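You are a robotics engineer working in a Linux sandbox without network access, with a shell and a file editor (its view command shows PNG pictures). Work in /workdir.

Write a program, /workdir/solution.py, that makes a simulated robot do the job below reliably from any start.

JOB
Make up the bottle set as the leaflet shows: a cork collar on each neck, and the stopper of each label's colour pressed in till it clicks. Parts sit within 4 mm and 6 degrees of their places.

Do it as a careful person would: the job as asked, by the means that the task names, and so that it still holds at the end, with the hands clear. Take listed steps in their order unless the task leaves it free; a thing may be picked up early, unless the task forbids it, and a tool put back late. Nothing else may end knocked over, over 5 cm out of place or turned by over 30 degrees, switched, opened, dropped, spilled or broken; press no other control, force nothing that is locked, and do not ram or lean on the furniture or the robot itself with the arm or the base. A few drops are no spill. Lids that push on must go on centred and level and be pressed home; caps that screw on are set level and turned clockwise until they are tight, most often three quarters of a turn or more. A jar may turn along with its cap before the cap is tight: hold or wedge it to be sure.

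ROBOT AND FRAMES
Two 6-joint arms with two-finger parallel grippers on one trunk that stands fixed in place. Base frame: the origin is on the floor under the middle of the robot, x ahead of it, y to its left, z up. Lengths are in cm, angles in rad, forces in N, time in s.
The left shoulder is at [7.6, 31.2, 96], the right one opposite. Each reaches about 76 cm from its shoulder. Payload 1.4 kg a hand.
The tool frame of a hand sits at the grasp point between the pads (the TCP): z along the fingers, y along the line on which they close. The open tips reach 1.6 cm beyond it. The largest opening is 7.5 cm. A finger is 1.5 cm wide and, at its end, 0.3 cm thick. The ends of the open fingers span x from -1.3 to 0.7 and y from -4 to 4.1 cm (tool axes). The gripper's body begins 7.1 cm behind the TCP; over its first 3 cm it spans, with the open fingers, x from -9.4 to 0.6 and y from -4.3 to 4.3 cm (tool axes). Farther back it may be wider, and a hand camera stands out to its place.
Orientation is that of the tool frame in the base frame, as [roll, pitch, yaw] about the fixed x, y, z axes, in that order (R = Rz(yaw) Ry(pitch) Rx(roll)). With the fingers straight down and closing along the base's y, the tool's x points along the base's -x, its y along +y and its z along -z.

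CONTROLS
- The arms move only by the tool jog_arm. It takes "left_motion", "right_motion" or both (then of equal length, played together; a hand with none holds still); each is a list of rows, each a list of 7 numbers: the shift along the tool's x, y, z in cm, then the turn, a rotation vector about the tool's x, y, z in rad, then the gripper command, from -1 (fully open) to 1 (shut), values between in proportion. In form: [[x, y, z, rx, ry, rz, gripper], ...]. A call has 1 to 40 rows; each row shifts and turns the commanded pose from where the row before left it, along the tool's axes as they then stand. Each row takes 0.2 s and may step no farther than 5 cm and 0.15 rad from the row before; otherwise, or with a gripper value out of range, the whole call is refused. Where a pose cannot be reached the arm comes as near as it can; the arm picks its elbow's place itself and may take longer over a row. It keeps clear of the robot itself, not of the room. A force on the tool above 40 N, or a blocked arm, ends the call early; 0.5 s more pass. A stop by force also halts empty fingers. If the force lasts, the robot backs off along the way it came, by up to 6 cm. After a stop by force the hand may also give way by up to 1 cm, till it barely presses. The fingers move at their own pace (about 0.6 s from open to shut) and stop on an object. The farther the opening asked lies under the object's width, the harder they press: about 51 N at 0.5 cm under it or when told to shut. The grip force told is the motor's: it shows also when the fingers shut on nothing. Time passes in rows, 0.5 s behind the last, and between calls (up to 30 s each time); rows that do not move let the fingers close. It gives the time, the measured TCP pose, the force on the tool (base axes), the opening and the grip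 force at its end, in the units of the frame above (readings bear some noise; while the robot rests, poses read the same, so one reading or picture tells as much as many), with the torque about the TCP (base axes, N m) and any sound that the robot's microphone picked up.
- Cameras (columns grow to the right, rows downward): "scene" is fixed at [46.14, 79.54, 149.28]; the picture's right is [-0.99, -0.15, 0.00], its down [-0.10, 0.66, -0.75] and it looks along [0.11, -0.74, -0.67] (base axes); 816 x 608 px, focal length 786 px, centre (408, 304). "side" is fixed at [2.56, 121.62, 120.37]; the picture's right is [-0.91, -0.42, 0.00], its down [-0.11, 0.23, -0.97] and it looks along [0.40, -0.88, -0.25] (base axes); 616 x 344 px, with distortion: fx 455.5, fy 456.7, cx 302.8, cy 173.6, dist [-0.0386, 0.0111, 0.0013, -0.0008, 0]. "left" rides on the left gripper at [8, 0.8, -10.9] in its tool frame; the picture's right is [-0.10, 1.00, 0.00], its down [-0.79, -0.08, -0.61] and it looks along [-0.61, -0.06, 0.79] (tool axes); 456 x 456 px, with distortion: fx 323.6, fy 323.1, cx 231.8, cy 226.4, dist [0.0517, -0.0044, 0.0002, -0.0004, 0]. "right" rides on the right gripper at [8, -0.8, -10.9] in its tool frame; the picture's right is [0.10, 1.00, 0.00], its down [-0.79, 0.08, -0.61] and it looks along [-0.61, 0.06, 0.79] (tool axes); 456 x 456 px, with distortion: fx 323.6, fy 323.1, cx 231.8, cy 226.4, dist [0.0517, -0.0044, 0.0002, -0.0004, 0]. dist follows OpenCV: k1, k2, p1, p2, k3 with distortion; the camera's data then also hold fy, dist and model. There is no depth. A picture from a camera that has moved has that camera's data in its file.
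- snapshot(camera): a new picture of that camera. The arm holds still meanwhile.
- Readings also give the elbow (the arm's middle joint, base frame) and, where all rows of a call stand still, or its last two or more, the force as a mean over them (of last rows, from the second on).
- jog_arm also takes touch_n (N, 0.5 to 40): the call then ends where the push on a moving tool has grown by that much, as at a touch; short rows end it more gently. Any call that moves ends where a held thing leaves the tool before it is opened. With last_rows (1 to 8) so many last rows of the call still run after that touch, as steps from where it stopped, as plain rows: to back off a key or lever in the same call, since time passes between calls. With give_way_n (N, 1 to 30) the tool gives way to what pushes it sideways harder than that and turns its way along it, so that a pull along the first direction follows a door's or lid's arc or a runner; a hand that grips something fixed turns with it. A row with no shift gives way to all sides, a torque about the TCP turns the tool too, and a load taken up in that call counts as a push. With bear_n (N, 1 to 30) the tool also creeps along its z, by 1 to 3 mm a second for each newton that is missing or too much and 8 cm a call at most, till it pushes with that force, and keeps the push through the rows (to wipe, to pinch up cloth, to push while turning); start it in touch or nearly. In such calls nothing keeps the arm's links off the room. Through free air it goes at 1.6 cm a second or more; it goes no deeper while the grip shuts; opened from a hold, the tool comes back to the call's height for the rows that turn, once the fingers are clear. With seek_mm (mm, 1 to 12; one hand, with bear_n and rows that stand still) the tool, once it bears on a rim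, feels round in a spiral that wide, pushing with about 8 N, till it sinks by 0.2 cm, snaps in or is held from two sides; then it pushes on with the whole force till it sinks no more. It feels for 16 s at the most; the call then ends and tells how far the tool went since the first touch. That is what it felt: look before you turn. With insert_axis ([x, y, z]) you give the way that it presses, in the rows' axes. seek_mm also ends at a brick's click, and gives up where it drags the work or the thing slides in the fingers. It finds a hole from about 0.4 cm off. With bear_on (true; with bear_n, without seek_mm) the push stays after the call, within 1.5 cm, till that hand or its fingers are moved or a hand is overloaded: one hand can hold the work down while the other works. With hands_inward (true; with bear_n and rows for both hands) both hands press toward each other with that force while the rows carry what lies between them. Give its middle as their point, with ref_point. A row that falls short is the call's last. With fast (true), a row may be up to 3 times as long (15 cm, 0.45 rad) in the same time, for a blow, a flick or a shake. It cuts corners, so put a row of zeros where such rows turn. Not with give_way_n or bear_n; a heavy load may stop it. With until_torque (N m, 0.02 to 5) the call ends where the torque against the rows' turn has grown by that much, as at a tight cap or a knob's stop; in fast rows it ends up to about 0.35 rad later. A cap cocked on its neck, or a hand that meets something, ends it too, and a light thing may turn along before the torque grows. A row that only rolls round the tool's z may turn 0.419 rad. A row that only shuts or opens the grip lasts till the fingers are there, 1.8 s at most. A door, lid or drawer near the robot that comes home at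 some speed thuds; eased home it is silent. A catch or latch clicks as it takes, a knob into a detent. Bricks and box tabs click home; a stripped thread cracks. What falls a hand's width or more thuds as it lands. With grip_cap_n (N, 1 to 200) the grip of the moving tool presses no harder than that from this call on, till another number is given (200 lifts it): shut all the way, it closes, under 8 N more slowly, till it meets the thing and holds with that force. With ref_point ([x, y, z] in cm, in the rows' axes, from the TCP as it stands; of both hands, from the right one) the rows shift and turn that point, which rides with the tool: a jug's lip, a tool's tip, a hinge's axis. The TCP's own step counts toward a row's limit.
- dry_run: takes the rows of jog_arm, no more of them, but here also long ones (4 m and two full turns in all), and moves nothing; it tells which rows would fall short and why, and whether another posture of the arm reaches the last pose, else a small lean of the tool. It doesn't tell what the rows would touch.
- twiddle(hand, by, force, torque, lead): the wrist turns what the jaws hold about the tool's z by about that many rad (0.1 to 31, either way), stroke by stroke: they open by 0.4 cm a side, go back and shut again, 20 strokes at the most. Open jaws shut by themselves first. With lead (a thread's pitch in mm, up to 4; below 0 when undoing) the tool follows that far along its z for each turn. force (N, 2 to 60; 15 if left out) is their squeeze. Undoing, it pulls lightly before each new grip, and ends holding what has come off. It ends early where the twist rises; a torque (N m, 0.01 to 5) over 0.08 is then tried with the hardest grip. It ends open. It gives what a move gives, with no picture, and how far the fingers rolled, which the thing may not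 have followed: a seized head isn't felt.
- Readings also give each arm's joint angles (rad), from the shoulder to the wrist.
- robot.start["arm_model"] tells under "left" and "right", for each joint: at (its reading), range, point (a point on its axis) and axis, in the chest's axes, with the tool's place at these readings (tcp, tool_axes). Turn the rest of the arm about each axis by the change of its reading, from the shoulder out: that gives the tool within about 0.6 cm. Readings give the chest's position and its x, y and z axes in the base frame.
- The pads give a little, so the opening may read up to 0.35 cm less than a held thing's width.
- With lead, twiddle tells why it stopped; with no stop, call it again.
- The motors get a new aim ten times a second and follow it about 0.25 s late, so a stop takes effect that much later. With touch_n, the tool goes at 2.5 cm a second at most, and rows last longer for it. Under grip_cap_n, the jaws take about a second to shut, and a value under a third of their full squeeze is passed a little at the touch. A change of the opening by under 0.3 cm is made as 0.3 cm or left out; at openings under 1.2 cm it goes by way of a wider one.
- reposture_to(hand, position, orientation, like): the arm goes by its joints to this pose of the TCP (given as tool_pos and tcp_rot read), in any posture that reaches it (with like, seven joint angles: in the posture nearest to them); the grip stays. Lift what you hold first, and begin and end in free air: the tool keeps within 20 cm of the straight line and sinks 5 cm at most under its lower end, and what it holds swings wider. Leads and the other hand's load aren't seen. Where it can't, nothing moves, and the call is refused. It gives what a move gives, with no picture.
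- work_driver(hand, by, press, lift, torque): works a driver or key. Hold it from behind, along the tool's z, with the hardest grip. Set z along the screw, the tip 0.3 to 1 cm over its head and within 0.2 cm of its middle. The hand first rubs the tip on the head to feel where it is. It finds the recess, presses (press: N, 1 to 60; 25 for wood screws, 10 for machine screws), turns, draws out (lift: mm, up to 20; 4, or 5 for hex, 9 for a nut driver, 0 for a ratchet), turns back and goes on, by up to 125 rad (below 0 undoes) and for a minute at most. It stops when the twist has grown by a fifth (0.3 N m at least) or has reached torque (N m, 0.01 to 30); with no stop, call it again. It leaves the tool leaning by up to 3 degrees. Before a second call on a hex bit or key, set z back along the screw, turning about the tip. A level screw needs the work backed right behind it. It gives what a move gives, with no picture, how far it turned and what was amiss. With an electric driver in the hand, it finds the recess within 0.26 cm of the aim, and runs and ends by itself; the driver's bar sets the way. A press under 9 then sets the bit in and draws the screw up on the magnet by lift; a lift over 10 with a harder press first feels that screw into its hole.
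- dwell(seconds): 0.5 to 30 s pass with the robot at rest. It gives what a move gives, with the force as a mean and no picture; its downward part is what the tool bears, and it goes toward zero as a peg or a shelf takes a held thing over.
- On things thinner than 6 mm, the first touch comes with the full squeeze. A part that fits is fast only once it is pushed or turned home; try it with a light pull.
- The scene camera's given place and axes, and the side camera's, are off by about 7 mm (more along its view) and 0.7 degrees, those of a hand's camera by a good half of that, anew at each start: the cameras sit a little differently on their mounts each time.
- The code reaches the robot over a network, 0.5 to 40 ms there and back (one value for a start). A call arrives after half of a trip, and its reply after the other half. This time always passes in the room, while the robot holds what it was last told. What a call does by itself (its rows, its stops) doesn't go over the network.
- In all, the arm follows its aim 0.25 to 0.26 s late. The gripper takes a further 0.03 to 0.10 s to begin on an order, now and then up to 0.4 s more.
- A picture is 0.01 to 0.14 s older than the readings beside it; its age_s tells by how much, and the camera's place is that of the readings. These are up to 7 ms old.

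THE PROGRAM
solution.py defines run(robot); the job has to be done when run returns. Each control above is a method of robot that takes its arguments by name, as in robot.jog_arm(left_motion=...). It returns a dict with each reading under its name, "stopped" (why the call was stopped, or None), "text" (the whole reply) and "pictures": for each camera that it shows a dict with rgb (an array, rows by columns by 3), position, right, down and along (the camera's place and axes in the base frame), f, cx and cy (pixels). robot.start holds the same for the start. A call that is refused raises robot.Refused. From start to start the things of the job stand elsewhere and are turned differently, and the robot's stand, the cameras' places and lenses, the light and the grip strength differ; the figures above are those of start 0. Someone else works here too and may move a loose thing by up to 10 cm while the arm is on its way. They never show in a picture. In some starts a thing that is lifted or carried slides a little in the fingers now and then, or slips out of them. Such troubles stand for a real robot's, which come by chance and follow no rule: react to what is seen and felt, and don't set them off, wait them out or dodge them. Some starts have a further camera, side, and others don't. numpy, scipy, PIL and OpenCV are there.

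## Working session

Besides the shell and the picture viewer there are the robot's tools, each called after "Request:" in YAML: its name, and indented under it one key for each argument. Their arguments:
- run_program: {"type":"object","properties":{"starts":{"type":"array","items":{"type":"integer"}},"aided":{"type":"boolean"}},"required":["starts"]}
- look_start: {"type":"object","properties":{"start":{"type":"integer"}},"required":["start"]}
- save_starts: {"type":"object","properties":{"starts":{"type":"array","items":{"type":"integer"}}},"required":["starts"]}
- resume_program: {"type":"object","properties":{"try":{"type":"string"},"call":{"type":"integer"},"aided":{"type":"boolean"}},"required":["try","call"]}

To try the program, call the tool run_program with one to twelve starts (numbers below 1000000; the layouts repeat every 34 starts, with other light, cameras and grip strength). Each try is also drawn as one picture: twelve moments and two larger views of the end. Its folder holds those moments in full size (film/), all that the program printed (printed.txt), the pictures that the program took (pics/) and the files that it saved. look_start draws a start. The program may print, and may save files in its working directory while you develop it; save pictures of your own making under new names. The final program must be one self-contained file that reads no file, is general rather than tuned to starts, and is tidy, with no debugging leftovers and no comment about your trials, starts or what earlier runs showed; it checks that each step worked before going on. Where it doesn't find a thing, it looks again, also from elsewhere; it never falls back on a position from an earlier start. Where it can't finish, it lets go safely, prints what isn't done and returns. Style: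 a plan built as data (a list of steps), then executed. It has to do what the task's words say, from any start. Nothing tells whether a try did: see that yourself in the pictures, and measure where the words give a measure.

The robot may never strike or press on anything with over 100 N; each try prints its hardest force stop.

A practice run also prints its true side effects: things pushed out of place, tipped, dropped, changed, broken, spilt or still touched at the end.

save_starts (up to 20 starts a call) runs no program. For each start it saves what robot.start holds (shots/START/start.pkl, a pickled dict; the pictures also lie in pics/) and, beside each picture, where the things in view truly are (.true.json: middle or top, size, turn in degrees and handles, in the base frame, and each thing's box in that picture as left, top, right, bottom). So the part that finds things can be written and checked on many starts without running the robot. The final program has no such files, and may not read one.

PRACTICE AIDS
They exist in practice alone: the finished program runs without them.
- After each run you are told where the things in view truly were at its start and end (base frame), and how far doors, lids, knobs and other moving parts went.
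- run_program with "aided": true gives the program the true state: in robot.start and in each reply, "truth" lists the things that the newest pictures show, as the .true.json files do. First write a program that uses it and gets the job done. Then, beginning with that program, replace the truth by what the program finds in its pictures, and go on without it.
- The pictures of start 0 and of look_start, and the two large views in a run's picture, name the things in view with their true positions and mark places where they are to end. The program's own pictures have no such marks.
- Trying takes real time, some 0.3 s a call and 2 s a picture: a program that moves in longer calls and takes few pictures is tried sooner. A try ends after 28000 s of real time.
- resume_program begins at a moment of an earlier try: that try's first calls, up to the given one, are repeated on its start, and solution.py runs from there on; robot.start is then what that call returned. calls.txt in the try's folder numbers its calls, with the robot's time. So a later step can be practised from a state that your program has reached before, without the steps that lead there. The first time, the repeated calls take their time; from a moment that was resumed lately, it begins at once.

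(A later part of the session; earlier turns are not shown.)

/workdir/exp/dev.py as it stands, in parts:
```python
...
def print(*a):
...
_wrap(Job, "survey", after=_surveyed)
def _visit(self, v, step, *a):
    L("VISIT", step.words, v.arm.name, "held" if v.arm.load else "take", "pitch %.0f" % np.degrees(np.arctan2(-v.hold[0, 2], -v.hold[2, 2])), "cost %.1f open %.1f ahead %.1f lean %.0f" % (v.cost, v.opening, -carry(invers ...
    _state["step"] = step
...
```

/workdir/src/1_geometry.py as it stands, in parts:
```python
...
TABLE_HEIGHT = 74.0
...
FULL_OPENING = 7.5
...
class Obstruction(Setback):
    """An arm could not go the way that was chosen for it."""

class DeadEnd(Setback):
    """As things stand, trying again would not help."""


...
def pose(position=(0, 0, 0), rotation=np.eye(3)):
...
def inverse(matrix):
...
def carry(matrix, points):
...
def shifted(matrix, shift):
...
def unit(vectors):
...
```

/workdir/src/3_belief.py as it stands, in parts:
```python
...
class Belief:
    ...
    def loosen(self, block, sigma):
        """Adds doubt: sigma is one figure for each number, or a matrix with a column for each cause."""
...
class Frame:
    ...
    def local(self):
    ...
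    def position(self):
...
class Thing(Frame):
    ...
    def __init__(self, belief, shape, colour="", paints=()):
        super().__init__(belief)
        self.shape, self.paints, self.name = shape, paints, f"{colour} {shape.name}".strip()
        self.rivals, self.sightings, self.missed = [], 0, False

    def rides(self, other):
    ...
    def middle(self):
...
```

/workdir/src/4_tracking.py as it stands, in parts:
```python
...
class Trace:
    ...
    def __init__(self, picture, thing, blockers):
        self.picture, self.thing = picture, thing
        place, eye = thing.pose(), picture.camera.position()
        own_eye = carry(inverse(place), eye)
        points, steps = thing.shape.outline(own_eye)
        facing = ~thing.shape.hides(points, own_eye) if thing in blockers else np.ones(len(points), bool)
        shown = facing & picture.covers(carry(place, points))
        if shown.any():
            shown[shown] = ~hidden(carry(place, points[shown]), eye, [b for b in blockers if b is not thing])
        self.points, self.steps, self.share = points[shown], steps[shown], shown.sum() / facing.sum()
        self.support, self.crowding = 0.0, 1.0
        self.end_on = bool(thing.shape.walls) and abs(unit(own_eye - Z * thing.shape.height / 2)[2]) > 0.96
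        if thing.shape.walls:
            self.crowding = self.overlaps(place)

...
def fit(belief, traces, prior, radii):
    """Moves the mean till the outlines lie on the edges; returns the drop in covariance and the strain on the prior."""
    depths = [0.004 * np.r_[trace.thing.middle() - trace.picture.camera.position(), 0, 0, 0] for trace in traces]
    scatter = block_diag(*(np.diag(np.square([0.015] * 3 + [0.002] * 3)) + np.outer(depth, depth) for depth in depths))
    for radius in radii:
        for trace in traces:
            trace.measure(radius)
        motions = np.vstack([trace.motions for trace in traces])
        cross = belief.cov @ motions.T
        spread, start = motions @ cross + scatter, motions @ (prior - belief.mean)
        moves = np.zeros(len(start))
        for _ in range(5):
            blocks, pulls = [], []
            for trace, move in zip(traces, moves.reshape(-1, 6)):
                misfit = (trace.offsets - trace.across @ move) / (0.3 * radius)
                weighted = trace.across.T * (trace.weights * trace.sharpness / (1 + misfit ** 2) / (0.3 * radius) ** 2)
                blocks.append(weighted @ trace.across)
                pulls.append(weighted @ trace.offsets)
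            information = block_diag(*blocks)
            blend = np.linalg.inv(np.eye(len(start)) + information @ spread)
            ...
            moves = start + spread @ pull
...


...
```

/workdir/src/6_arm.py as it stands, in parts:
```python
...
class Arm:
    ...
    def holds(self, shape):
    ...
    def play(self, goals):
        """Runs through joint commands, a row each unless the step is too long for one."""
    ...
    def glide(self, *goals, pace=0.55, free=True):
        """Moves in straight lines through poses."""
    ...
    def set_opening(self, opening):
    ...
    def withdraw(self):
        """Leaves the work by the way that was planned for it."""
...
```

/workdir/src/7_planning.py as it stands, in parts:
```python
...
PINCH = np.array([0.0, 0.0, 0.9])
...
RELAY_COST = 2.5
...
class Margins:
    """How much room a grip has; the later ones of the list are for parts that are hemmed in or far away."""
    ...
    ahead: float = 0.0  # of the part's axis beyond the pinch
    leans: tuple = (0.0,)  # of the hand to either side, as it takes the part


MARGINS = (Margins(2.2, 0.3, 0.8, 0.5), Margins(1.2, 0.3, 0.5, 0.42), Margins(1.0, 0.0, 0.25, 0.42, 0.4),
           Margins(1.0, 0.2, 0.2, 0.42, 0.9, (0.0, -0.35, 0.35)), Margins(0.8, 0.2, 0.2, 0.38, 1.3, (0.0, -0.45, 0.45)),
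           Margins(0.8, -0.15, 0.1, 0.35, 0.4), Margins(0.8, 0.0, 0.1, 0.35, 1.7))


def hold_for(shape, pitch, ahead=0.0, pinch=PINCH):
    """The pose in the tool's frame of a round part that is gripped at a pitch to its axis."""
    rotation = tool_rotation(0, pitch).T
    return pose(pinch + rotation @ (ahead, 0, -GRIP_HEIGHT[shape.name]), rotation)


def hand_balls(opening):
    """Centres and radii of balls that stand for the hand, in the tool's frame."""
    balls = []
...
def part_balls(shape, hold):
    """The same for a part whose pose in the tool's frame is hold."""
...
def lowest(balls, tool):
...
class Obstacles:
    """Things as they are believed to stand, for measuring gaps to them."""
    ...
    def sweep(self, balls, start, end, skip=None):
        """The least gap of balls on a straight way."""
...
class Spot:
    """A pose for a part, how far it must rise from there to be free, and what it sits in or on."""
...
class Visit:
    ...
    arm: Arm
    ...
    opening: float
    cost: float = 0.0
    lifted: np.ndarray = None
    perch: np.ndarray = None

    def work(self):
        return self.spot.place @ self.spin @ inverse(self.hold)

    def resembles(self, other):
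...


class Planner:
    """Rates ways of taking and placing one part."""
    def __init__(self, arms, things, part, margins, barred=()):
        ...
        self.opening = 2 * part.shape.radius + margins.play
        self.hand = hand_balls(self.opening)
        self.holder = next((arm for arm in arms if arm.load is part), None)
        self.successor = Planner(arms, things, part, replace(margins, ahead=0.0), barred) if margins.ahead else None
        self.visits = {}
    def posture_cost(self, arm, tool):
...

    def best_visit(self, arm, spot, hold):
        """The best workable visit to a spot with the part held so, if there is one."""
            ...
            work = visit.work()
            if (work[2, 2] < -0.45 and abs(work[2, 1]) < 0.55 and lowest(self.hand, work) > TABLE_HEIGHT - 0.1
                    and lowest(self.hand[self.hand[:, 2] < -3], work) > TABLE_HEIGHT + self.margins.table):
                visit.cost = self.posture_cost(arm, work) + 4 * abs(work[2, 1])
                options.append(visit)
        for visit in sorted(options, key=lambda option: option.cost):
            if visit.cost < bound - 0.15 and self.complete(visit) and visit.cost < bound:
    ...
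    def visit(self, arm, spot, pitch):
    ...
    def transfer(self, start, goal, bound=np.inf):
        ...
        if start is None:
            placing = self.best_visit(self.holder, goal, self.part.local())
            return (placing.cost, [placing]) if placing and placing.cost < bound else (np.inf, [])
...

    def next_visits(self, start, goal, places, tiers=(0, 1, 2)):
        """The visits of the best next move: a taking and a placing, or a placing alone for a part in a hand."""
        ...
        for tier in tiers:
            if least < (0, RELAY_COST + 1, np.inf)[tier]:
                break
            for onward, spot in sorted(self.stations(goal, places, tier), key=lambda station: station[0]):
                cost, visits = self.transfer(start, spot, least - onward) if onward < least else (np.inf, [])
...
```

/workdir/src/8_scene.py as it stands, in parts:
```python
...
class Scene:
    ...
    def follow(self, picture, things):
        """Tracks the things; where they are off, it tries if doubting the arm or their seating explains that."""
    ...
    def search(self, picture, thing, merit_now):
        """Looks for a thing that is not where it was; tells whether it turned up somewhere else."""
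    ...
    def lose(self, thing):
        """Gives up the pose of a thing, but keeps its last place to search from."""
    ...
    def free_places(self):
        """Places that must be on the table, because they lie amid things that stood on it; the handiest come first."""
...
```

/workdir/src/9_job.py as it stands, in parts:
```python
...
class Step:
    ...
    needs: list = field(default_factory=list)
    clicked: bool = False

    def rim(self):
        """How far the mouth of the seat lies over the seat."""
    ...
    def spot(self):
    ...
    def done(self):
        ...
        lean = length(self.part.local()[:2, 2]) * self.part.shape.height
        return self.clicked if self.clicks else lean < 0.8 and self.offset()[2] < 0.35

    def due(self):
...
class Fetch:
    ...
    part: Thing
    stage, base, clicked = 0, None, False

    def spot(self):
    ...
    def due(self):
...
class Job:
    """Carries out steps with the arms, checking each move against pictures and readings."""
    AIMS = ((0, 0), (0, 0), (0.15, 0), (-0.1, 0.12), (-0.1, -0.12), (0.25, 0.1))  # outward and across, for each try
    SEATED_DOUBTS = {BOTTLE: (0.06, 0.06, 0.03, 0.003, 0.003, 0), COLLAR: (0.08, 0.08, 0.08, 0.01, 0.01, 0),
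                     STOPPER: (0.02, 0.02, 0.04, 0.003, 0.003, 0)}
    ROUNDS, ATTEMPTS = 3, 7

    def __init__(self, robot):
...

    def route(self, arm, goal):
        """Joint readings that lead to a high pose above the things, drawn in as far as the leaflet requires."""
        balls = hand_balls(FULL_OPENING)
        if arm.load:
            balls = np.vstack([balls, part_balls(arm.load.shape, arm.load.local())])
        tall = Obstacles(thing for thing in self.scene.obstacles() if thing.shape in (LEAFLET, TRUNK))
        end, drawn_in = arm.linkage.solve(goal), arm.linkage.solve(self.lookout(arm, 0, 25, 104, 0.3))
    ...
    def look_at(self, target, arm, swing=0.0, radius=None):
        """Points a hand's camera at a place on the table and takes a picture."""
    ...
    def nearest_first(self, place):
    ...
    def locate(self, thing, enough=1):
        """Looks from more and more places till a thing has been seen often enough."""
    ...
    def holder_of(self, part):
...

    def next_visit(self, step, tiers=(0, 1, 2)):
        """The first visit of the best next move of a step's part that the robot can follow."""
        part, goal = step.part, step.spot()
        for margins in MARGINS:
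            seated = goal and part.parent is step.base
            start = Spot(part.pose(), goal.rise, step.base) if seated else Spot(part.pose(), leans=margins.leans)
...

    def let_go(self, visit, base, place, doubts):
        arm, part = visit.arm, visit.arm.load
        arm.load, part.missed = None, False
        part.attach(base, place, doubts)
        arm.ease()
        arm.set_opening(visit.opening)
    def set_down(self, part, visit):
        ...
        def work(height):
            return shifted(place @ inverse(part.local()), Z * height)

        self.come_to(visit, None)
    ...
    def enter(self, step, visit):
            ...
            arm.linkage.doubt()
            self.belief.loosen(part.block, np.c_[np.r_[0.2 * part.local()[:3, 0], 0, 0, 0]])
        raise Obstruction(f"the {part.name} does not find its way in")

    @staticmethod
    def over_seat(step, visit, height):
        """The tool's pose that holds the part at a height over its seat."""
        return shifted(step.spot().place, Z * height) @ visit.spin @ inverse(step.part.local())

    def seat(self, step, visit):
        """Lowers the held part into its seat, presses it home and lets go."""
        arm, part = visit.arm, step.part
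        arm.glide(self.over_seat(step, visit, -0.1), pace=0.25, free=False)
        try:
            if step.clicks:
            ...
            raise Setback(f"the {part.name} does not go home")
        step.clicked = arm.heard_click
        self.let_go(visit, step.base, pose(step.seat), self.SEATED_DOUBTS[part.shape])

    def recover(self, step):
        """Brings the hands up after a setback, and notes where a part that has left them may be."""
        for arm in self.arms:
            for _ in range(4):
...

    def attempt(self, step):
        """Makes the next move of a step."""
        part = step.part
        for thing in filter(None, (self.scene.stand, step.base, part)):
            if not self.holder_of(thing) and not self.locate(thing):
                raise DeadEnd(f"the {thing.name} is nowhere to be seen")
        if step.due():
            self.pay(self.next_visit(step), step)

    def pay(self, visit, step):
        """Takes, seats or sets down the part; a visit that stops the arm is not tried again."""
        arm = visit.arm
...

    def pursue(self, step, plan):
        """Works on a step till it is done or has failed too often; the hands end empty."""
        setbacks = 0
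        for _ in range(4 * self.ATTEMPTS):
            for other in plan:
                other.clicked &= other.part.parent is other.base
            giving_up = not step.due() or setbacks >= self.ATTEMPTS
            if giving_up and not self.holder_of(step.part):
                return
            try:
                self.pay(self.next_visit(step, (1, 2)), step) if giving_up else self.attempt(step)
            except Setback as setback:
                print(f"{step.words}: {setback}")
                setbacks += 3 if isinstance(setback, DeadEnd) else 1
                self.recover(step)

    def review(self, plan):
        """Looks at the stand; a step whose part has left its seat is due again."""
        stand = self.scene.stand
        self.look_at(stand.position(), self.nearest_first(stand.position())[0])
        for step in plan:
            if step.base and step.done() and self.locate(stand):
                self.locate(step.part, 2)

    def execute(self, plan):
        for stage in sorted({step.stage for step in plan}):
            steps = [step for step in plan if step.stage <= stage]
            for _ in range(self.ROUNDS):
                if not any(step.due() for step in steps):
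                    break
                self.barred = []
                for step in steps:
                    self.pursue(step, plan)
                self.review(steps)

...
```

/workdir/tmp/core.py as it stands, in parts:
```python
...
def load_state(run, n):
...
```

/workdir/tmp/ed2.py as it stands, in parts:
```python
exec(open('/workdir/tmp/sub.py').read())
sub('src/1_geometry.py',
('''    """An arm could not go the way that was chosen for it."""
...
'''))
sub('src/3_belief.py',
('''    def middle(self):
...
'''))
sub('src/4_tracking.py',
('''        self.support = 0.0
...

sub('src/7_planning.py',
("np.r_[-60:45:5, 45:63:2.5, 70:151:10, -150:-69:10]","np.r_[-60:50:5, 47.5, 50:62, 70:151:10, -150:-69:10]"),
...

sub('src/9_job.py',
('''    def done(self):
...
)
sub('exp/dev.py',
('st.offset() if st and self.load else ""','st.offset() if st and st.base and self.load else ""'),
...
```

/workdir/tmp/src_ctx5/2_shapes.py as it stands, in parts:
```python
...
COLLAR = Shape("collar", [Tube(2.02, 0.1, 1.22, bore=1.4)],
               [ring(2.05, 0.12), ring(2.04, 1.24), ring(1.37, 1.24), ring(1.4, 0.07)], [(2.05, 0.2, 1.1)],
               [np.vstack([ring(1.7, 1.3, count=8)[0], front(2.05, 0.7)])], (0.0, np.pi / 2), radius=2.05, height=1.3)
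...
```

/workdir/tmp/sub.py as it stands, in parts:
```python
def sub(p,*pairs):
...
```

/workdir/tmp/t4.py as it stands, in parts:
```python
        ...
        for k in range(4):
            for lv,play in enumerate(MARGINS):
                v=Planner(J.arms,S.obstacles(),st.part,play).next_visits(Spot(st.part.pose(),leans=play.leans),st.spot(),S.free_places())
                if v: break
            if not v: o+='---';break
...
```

View /workdir/tmp/a.png

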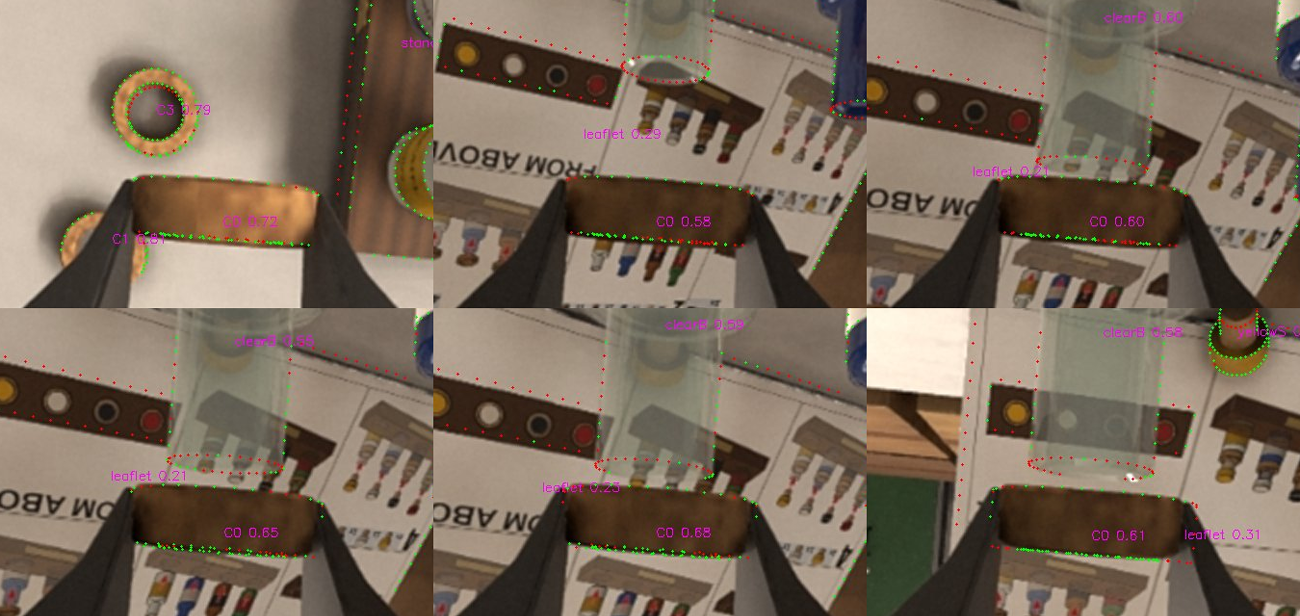

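```bash
cd /workdir; cat > tmp/ent.py <<'E'
import sys,glob,re,numpy as np
rows=[]
for d in sorted(sum((glob.glob('/workdir/runs/%s_*'%r) for r in sys.argv[1:]),[])):
    cur=None
    for l in open(d+'/log.txt'):
        if 'VISIT' in l:
            if cur and cur['sinks']: rows.append(cur)
            m=re.search(r'VISIT (.*) (left|right) (held|take) pitch (\S+)',l)
            cur=dict(run=d.split('/')[-1],t=float(l.split()[0]),what=m[1],pitch=float(m[4]),sinks=[],holds=[],last=None)
        elif cur and ' sink off' in l:
            cur['sinks'].append([float(x) for x in re.search(r'off \[(.*?)\]',l)[1].split()])
        elif cur and ' hold ' in l:
            cur['holds'].append([float(x) for x in re.search(r'hold \[(.*?)\]',l)[1].split()]+[float(re.search(r'pitch (\S+)',l)[1])])
    if cur and cur['sinks']: rows.append(cur)
for kind in ('stand','put a','press'):
    print(kind)
    for lo,hi in ((-100,5),(5,22),(22,33),(33,42),(42,47),(47,70)):
        R=[r for r in rows if r['what'].startswith(kind) and lo<=r['pitch']<hi]
        if not R: continue
        n=[len(r['sinks']) for r in R]
        ah=[]
        for r in R:
            h=r['holds'][min(1,len(r['holds'])-1)];p=np.radians(h[3]);ah.append(-h[0]*np.cos(p)+(h[2]-.9)*np.sin(p))
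        print('  pitch',lo,hi,'n',len(R),'tries',np.bincount(n)[1:],'ahead %.2f+-%.2f'%(np.mean(ah),np.std(ah)))
for r in rows:
    if len(r['sinks'])>1: print(r['run'],r['t'],r['what'],r['pitch'],len(r['sinks']))
E
python3 tmp/ent.py 018 019 020 021
```

```text
stand
  pitch 5 22 n 69 tries [68  1] ahead -0.11+-0.10
  pitch 22 33 n 22 tries [20  1  0  0  0  1] ahead -0.12+-0.14
  pitch 33 42 n 11 tries [10  1] ahead -0.14+-0.15
  pitch 42 47 n 1 tries [1] ahead 0.11+-0.00
  pitch 47 70 n 2 tries [2] ahead -0.21+-0.09
put a
  pitch -100 5 n 3 tries [3] ahead 0.10+-0.20
  pitch 5 22 n 29 tries [29] ahead -0.03+-0.13
  pitch 22 33 n 32 tries [31  1] ahead -0.10+-0.12
  pitch 33 42 n 20 tries [14  1  0  0  1  4] ahead -0.10+-0.13
  pitch 42 47 n 14 tries [14] ahead -0.19+-0.09
  pitch 47 70 n 9 tries [7 0 0 0 0 2] ahead -0.19+-0.34
press
  pitch -100 5 n 5 tries [4 1] ahead -0.03+-0.15
  pitch 5 22 n 37 tries [37] ahead -0.07+-0.08
  pitch 22 33 n 25 tries [25] ahead -0.07+-0.14
  pitch 33 42 n 20 tries [20] ahead -0.07+-0.10
  pitch 42 47 n 5 tries [5] ahead -0.09+-0.07
  pitch 47 70 n 8 tries [7 0 1] ahead -0.05+-0.14
019_start17 72.4 stand the clear bottle in its hole 24.0 6
019_start17 178.2 stand the clear bottle in its hole 25.0 2
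019_start3 300.0 put a collar on the green bottle 38.0 6
019_start3 377.7 put a collar on the green bottle 36.0 6
019_start3 466.0 put a collar on the green bottle 37.0 6
019_start3 542.2 put a collar on the green bottle 37.0 6
019_start3 619.9 put a collar on the green bottle 40.0 5
020_start18 536.4 press the white stopper into the blue bottle -11.0 2
020_start7 309.9 put a collar on the clear bottle 30.0 2
021_start24 460.6 press the red stopper into the green bottle 54.0 3
021_start25 242.5 put a collar on the brown bottle 36.0 2
021_start27 268.4 stand the blue bottle in its hole 40.0 2
021_start27 429.4 put a collar on the clear bottle 53.0 6
021_start27 504.9 put a collar on the clear bottle 51.0 6
021_start3 173.9 stand the blue bottle in its hole 20.0 2
```

```bash
cd /workdir/tmp; cat core.py; export OMP_NUM_THREADS=1 OPENBLAS_NUM_THREADS=1; cat > t16.py <<'E'
from core import *
import glob,os
seqs=[]
for d in sorted(glob.glob('/workdir/runs/02[01]_*')):
    run=d.split('/')[-1];cur=None
    for n in range(1,200):
        if not os.path.exists(d+'/s%03d.pkl'%n): break
        S,name,dd=load_state(run,n)[:3]
        arm=next((a for a in S.arms if a.load),None)
        if arm is None: cur=None;continue
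        if cur is None or cur['part']!=(arm.load.name,arm.name): cur=dict(run=run,n=n,part=(arm.load.name,arm.name),h=[],kind=arm.load.shape.name);seqs.append(cur)
        h=arm.load.local();cur['h'].append(np.r_[-carry(inverse(h),PINCH)[0],carry(inverse(h),PINCH)[2],np.degrees(np.arctan2(-h[0,2],-h[2,2]))])
pickle.dump(seqs,open('holds.pkl','wb'))
for kind in('bottle','collar','stopper'):
    for lo,hi in ((-30,5),(5,22),(22,33),(33,42),(42,47),(47,70)):
        H=np.array([s['h'][:4] for s in seqs if s['kind']==kind and len(s['h'])>=3 and lo<=s['h'][0][2]<hi for s in [dict(h=(s['h']+s['h'][-1:])[:4])]])
        if len(H): print(kind,lo,hi,len(H),'ahead0 %.2f+-%.2f'%(H[:,0,0].mean(),H[:,0,0].std()),'d',(H[:,1:,0]-H[:,:1,0]).mean(0).round(2),(H[:,1:,0]-H[:,:1,0]).std(0).round(2),'dz',(H[:,2,1]-H[:,0,1]).mean().round(2),'dp',(H[:,2,2]-H[:,0,2]).mean().round(1))
E
time python3 t16.py
```

```text
import glob,pickle,sys,time
for f in sorted(glob.glob('/workdir/src/[0-9]_*.py')): exec(compile(open(f).read(),f,'exec'))
np.set_printoptions(precision=3,suppress=True,linewidth=170)
allt=pickle.load(open('/workdir/tmp/allt.pkl','rb'))
def overlay(pic,traces,sc=2):
    im=cv2.resize(pic.rgb,None,fx=sc,fy=sc,interpolation=cv2.INTER_CUBIC)[...,::-1].copy()
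    for t in traces:
        for u,o,s in zip(t.pixels,t.offsets,t.sharpness): cv2.circle(im,tuple(((u+.5)*sc-.5).round().astype(int)),1,(0,255,0) if s>.4 and abs(o)<1 else (0,0,255),-1)
        cv2.putText(im,'%.2f'%t.support,tuple((t.pixels.mean(0)*sc).astype(int)),0,.45,(255,0,255),1)
    return im
def tile(ims,n,out='/workdir/tmp/a.png'):
    h=max(i.shape[0] for i in ims);w=max(i.shape[1] for i in ims)
    ims=[np.pad(i,((0,h-i.shape[0]),(0,w-i.shape[1]),(0,0))) for i in ims]
    while len(ims)%n: ims.append(ims[0]*0)
    cv2.imwrite(out,np.vstack([np.hstack(ims[k:k+n]) for k in range(0,len(ims),n)]))
def shape_of(n): return STAND if 'stand' in n else HOLDER if 'holder' in n else BOTTLE if 'l bottle' in n else COLLAR if 'collar' in n else STOPPER if 'l stopper' in n else None
def true_pose(t): return pose(t['centre'][:2]+[74],turn(Z*np.radians(t['yaw']+(90 if 'holder' in t['name'] else 0))))
class _Un(pickle.Unpickler):
    def persistent_load(self, k): return None if k=='None' else globals()[k]
def load_state(run, n):
    scene, name, d, t = _Un(open('/workdir/runs/%s/s%03d.pkl'%(run,n),'rb')).load()
    d['rgb']=cv2.imdecode(np.frombuffer(d.pop('png'),np.uint8),1)
    class R:
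        def snapshot(self,camera): return dict(pictures={camera:d})
    scene.robot=R()
    return scene,name,d
def short(scene,t): return t.name.replace(" bottle", "B").replace(" stopper", "S").replace("cork collar", "C%d" % (scene.collars.index(t) if t.shape is COLLAR else 0))
bottle -30 5 2 ahead0 -0.03+-0.02 d [-0.02 -0.03 -0.03] [0.05 0.06 0.06] dz -0.05 dp -0.4
bottle 5 22 35 ahead0 -0.07+-0.11 d [-0.03 -0.04 -0.04] [0.05 0.05 0.05] dz -0.04 dp -0.3
bottle 22 33 16 ahead0 -0.03+-0.12 d [-0.06 -0.07 -0.07] [0.07 0.07 0.07] dz 0.0 dp -0.5
bottle 33 42 9 ahead0 -0.08+-0.11 d [-0.05 -0.06 -0.06] [0.07 0.06 0.06] dz 0.01 dp -0.1
bottle 47 70 2 ahead0 -0.12+-0.06 d [-0.08 -0.08 -0.08] [0.03 0.04 0.04] dz -0.0 dp -0.9
collar -30 5 2 ahead0 -0.04+-0.03 d [-0.  0.  0.] [0.   0.01 0.01] dz 0.05 dp -0.8
collar 5 22 19 ahead0 -0.13+-0.13 d [0.08 0.1  0.1 ] [0.08 0.09 0.09] dz 0.04 dp -1.1
collar 22 33 18 ahead0 -0.19+-0.14 d [0.06 0.07 0.07] [0.09 0.1  0.1 ] dz -0.02 dp -0.5
collar 33 42 10 ahead0 -0.11+-0.08 d [0.03 0.02 0.02] [0.13 0.12 0.12] dz 0.02 dp 0.0
collar 42 47 12 ahead0 -0.14+-0.18 d [-0.06 -0.05 -0.05] [0.13 0.13 0.13] dz -0.06 dp -0.4
collar 47 70 11 ahead0 -0.13+-0.70 d [-0.06 -0.13 -0.14] [0.11 0.14 0.14] dz -0.06 dp -0.6
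stopper -30 5 3 ahead0 -0.02+-0.09 d [-0.06 -0.09 -0.1 ] [0.07 0.09 0.1 ] dz -0.08 dp 1.5
stopper 5 22 20 ahead0 -0.09+-0.12 d [0.01 0.02 0.02] [0.05 0.06 0.06] dz 0.0 dp -0.2
stopper 22 33 16 ahead0 -0.08+-0.15 d [0.04 0.05 0.05] [0.06 0.07 0.07] dz -0.03 dp -0.3
stopper 33 42 13 ahead0 -0.11+-0.08 d [0.04 0.04 0.04] [0.08 0.08 0.08] dz -0.04 dp -0.1
stopper 42 47 3 ahead0 -0.21+-0.09 d [0.06 0.08 0.08] [0.04 0.06 0.06] dz -0.11 dp -0.6
stopper 47 70 7 ahead0 -0.09+-0.09 d [0.01 0.01 0.01] [0.03 0.04 0.05] dz 0.01 dp 0.3
real	0m14.968s
user	0m7.428s
sys	0m1.070s
```

```bash
cd /workdir; cp -r src tmp/src_ctx6; cat > tmp/e70.py <<'E'
exec(open('tmp/sub.py').read())
sub('src/1_geometry.py',
('''class DeadEnd(Setback):''','''class Misfit(Obstruction):
    """A part does not go where it should, and had better be taken anew."""


class DeadEnd(Setback):'''))
sub('src/4_tracking.py',
('''        self.end_on = bool(thing.shape.walls) and abs(unit(own_eye - Z * thing.shape.height / 2)[2]) > 0.96
''','''        along_axis = abs(unit(own_eye - Z * thing.shape.height / 2)[2])
        self.end_on = bool(thing.shape.walls) and along_axis > 0.96
        self.depth_doubt = np.interp(along_axis, (0.1, 0.3), (0.02, 0.004)) if thing.shape is COLLAR else 0.004
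'''),
('''    depths = [0.004 * np.r_[trace.thing.middle() - trace.picture.camera.position(), 0, 0, 0] for trace in traces]
''','''    eye = traces[0].picture.camera.position()
    depths = [trace.depth_doubt * np.r_[trace.thing.middle() - eye, 0, 0, 0] for trace in traces]
'''))
sub('src/7_planning.py',
('''    leans: tuple = (0.0,)  # of the hand to either side, as it takes the part


MARGINS = (Margins(2.2, 0.3, 0.8, 0.5), Margins(1.2, 0.3, 0.5, 0.42), Margins(1.0, 0.0, 0.25, 0.42, 0.4),
           Margins(1.0, 0.2, 0.2, 0.42, 0.9, (0.0, -0.35, 0.35)), Margins(0.8, 0.2, 0.2, 0.38, 1.3, (0.0, -0.45, 0.45)),
           Margins(0.8, -0.15, 0.1, 0.35, 0.4), Margins(0.8, 0.0, 0.1, 0.35, 1.7))
''','''    leans: tuple = (0.0,)  # of the hand to either side, as it takes the part
    drop: float = 0.0  # of a part that cannot be set right down


MARGINS = (
    Margins(2.2, 0.3, 0.8, 0.5),
    Margins(1.2, 0.3, 0.5, 0.42),
    Margins(2.2, 0.3, 0.3, 0.42, leans=(-0.5, -0.35, 0.35, 0.5)),
    Margins(1.0, 0.0, 0.25, 0.42, ahead=0.4),
    Margins(2.0, 0.1, 0.2, 0.35, ahead=0.2, leans=(-0.55, -0.42, 0.42, 0.55)),
    Margins(1.0, 0.2, 0.2, 0.42, ahead=0.9, drop=0.5),
    Margins(0.8, 0.2, 0.2, 0.38, ahead=1.3, drop=1.5),
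    Margins(0.8, -0.15, 0.1, 0.35, ahead=0.4, drop=1.5),
    Margins(0.8, 0.0, 0.1, 0.35, ahead=1.7, drop=1.5),
)
'''),
('''    cost: float = 0.0
    lifted''','''    cost: float = 0.0
    drop: float = 0.0
    lifted'''),
('''        return self.spot.place @ self.spin @ inverse(self.hold)
''','''        return shifted(self.spot.place @ self.spin @ inverse(self.hold), Z * self.drop)
'''),
('''    def best_visit(self, arm, spot, hold):''','''    def best_visit(self, arm, spot, hold, drop=0.0):'''),
('''            if (work[2, 2] < -0.45 and abs(work[2, 1]) < 0.55 and lowest(self.hand, work) > TABLE_HEIGHT - 0.1
                    and lowest(self.hand[self.hand[:, 2] < -3], work) > TABLE_HEIGHT + self.margins.table):
                visit.cost = self.posture_cost(arm, work) + 4 * abs(work[2, 1])
                options.append(visit)
''','''            room = min(lowest(self.hand, work) + 0.1, lowest(self.body, work) - self.margins.table) - TABLE_HEIGHT
            if work[2, 2] < -0.45 and abs(work[2, 1]) < 0.55 and room > -drop:
                visit.drop = max(0.0, -room)
                visit.cost = self.posture_cost(arm, visit.work()) + 4 * (abs(work[2, 1]) + visit.drop)
                options.append(visit)
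'''),
('''        self.hand = hand_balls(self.opening)
''','''        self.hand = hand_balls(self.opening)
        self.body = self.hand[self.hand[:, 2] < -3]
'''),
('''goal, self.part.local())''','''goal, self.part.local(), self.margins.drop)'''),
('''    def next_visits(self, start, goal, places, tiers=(0, 1, 2)):''','''    def next_visits(self, start, goal, places, tiers):'''),
('''            if least < (0, RELAY_COST + 1, np.inf)[tier]:
                break
''','''            if least < RELAY_COST + 1:
                break
'''))
sub('src/9_job.py',
('''    AIMS = ((0, 0), (0, 0), (0.15, 0), (-0.1, 0.12), (-0.1, -0.12), (0.25, 0.1))  # outward and across, for each try
''','''    AIMS = ((0, 0), (0, 0), (-0.22, 0), (0.22, 0), (0, 0.18), (0, -0.18))  # outward and across, for each try
'''),
('''    ROUNDS, ATTEMPTS = 3, 7
''','''    ROUNDS, ATTEMPTS, MOVES, SECONDS = 3, 7, 6, 2500
'''),
('''    def next_visit(self, step, tiers=(0, 1, 2)):
        """The first visit of the best next move of a step's part that the robot can follow."""
        part, goal = step.part, step.spot()
        for margins in MARGINS:
''','''    def next_visit(self, step, to_table=False):
        """The first visit of the best next move of a step's part that the robot can follow."""
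        part, goal = step.part, step.spot()
        for tiers, margins in itertools.product(((1,) if to_table else (0, 1), (2,)), MARGINS):
'''),
('''            return shifted(place @ inverse(part.local()), Z * height)
''','''            return shifted(place @ inverse(part.local()), Z * (height + visit.drop))
'''),
('''            self.belief.loosen(part.block, np.c_[np.r_[0.2 * part.local()[:3, 0], 0, 0, 0]])
        raise Obstruction(f"the {part.name} does not find its way in")
''','''        raise Misfit(f"the {part.name} does not find its way in")
'''),
('''    def recover(self, step):
        """Brings the hands up after a setback, and notes where a part that has left them may be."""
''','''    def recover(self, step, setback):
        """Brings the hands up after a setback, and notes where a part that has left them may be."""
        print(f"{step.words}: {setback}")
'''),
('''    def attempt(self, step):
        """Makes the next move of a step."""
        part = step.part
        for thing in filter(None, (self.scene.stand, step.base, part)):
            if not self.holder_of(thing) and not self.locate(thing):
                raise DeadEnd(f"the {thing.name} is nowhere to be seen")
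        if step.due():
            self.pay(self.next_visit(step), step)
''','''    def attempt(self, step):
        """Makes one move after another till the step is done."""
        for _ in range(self.MOVES):
            for thing in filter(None, (self.scene.stand, step.base, step.part)):
                if not self.holder_of(thing) and not self.locate(thing):
                    raise DeadEnd(f"the {thing.name} is nowhere to be seen")
            if step.due():
                self.pay(self.next_visit(step), step)
            if not step.due():
                return
'''),
('''    def pursue(self, step, plan):
        """Works on a step till it is done or has failed too often; the hands end empty."""
        setbacks = 0
        for _ in range(4 * self.ATTEMPTS):
            for other in plan:
                other.clicked &= other.part.parent is other.base
            giving_up = not step.due() or setbacks >= self.ATTEMPTS
            if giving_up and not self.holder_of(step.part):
                return
            try:
                self.pay(self.next_visit(step, (1, 2)), step) if giving_up else self.attempt(step)
            except Setback as setback:
                print(f"{step.words}: {setback}")
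                setbacks += 3 if isinstance(setback, DeadEnd) else 1
                self.recover(step)
''','''    def abandon(self, arm):
        """Lowers a part as far as there is room under the hand, and lets go of it."""
        part, top, balls = arm.load, arm.pose(), self.outline_of(arm)
        obstacles = Obstacles(thing for thing in self.scene.obstacles() if thing is not part)
        depths = np.arange(lowest(balls, top) - TABLE_HEIGHT - 0.2, 0, -0.5)
        ends = (shifted(top, -Z * depth) for depth in depths)
        arm.way_out = [top]
        arm.glide(next((end for end in ends if obstacles.sweep(balls, top, end) > 0.3), top), free=False)
        self.scene.lose(part)
        arm.load = None
        arm.set_opening(FULL_OPENING)
        arm.withdraw()

    def empty_hand(self, step):
        """Sets a step's part down on the table if a hand still holds it."""
        stuck = False
        for count in range(self.ATTEMPTS):
            arm = self.holder_of(step.part)
            if not arm:
                return
            try:
                self.abandon(arm) if stuck else self.pay(self.next_visit(step, to_table=True), step)
            except Setback as setback:
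                self.recover(step, setback)
                stuck = isinstance(setback, DeadEnd) or count >= self.ATTEMPTS - 3

    def pursue(self, step):
        """Works on a step till it is done or has failed too often; the hands end empty."""
        for _ in range(self.ATTEMPTS):
            if not step.due() or self.overdue():
                break
            try:
                self.attempt(step)
            except Setback as setback:
                self.recover(step, setback)
                if isinstance(setback, DeadEnd):
                    break
                if isinstance(setback, Misfit):
                    self.empty_hand(step)
        self.empty_hand(step)

    def overdue(self):
        return max(arm.reply["t"] for arm in self.arms) > self.SECONDS
'''),
('''        stand = self.scene.stand
        self.look_at(stand.position(), self.nearest_first(stand.position())[0])
        for step in plan:
            if step.base and step.done() and self.locate(stand):
                self.locate(step.part, 2)
''','''        stand = self.scene.stand
        try:
            self.look_at(stand.position(), self.nearest_first(stand.position())[0])
            for step in plan:
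                if step.base and step.done() and self.locate(stand):
                    self.locate(step.part, 2)
        except Obstruction as obstruction:
            print(f"look at the stand: {obstruction}")
'''),
('''            steps = [step for step in plan if step.stage <= stage]
            for _ in range(self.ROUNDS):
                if not any(step.due() for step in steps):
                    break
                self.barred = []
                for step in steps:
                    self.pursue(step, plan)
''','''            steps = [step for step in plan if step.stage == stage or (step.base and step.stage < stage)]
            for _ in range(self.ROUNDS):
                if not any(step.due() for step in steps) or self.overdue():
                    break
                self.barred = []
                for step in steps:
                    self.pursue(step)
'''),
('''    def route(self, arm, goal):
        """Joint readings that lead to a high pose above the things, drawn in as far as the leaflet requires."""
        balls = hand_balls(FULL_OPENING)
        if arm.load:
            balls = np.vstack([balls, part_balls(arm.load.shape, arm.load.local())])
''','''    @staticmethod
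    def outline_of(arm):
        """Balls that stand for the open hand and what it holds."""
        held = [part_balls(arm.load.shape, arm.load.local())] if arm.load else []
        return np.vstack([hand_balls(FULL_OPENING), *held])

    def route(self, arm, goal):
        """Joint readings that lead to a high pose above the things, drawn in as far as the leaflet requires."""
        balls = self.outline_of(arm)
'''),
('''    clicked: bool = False

''','''
'''),
('''        return self.clicked if self.clicks else''','''        return self.part.clicked if self.clicks else'''),
('''    stage, base, clicked = 0, None, False''','''    stage, base = 0, None'''),
('''        step.clicked = arm.heard_click
        self.let_go(visit, step.base, pose(step.seat), self.SEATED_DOUBTS[part.shape])
''','''        self.let_go(visit, step.base, pose(step.seat), self.SEATED_DOUBTS[part.shape], arm.heard_click)
'''),
('''    def let_go(self, visit, base, place, doubts):
        arm, part = visit.arm, visit.arm.load
        arm.load, part.missed = None, False
        part.attach(base, place, doubts)
''','''    def let_go(self, visit, base, place, doubts, clicked=False):
        arm, part = visit.arm, visit.arm.load
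        part.attach(base, place, doubts)
        arm.load, part.missed, part.clicked = None, False, clicked
'''))
sub('src/3_belief.py',
('''        self.rivals, self.sightings, self.missed = [], 0, False
''','''        self.rivals, self.sightings, self.missed, self.clicked = [], 0, False, False

    def attach(self, parent, home, sigma):
        super().attach(parent, home, sigma)
        self.clicked = False
'''))
sub('tmp/t4.py',
('''            for lv,play in enumerate(MARGINS):
                v=Planner(J.arms,S.obstacles(),st.part,play).next_visits(Spot(st.part.pose(),leans=play.leans),st.spot(),S.free_places())
''','''            for tiers,(lv,play) in itertools.product(((0,1),(2,)),enumerate(MARGINS)):
                v=Planner(J.arms,S.obstacles(),st.part,play).next_visits(Spot(st.part.pose(),leans=play.leans),st.spot(),S.free_places(),tiers)
'''),
("o+='L'","o+='L%.0f'%np.degrees(np.arcsin(v[0].work()[2,1]))"))
sub('exp/dev.py',
('def _visit(self, v, step, *a):','def _visit(self, v, step, *a, **k):'),
('"cost %.1f open %.1f ahead %.1f lean %.0f" % (v.cost,','"cost %.1f drop %.1f open %.1f ahead %.1f lean %.0f" % (v.cost, v.drop,'))
E
python3 tmp/e70.py; ./build.sh exp/dev.py; cd tmp; export OMP_NUM_THREADS=1 OPENBLAS_NUM_THREADS=1; (python3 t4.py 27:-1.5 27:-1 27:0 27:1 > o1.txt &  python3 t4.py 0:-1.5 0:-1 0 0:1 > o2.txt; wait); cat o1.txt o2.txt
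```

```text
2060 solution.py
27:-1.5 F:r+51(2)>67,-20 F:r+57*4(5)L-32>47,-5 l+52 l+40 l+35 l+45 r+40 r+35 l+35 l+30 r+30 r+35 r+45 l+30 7s
27:-1 F:r+51(2)>67,-20 F:r+57*2(5)L-29>47,-5 l+50 l+40 l+30 l+45 r+40 r+35 l+35 l+30 r+30 r+35 r+40 l+30 6s
27:0 F:r+50>67,-20 F:r+56*2(4)L-29>47,-5 l+48 l+40 l+30 l+40 r+35 r+30 l+30 l+25 r+25 r+30 r+40 l+25 7s
27:1 F:r+48>67,-20 F:r+48*2(3)L-29>47,-5 l+45 l+35 l+25 l+40 r+35 r+30 l+30 l+25 r+25 r+30 r+40 l+25 7s
0:-1.5 F:r+53*6(2)>47,0 l+35 l+30 l+20 l+40 r+40 l+45 l+48 l+20 l+35 r+50 l+30*2(5)L-20 l+20 11s
0:-1 F:r+53*5(2)>47,0 l+30 l+30 l+20 l+40 r+40 l+45 l+48 l+20 l+35 r+50 l+35(4) l+20 9s
0 F:r+52*1(2)>47,0 l+30 l+25 l+20 l+35 r+35 l+45 l+45 l+15 l+35 r+48 l+35(3) l+20 8s
0:1 F:r+51>47,0 l+25 l+25 l+15 l+35 r+35 l+40 l+40 l+15 l+30 r+45 l+35(3) l+15 8s
```

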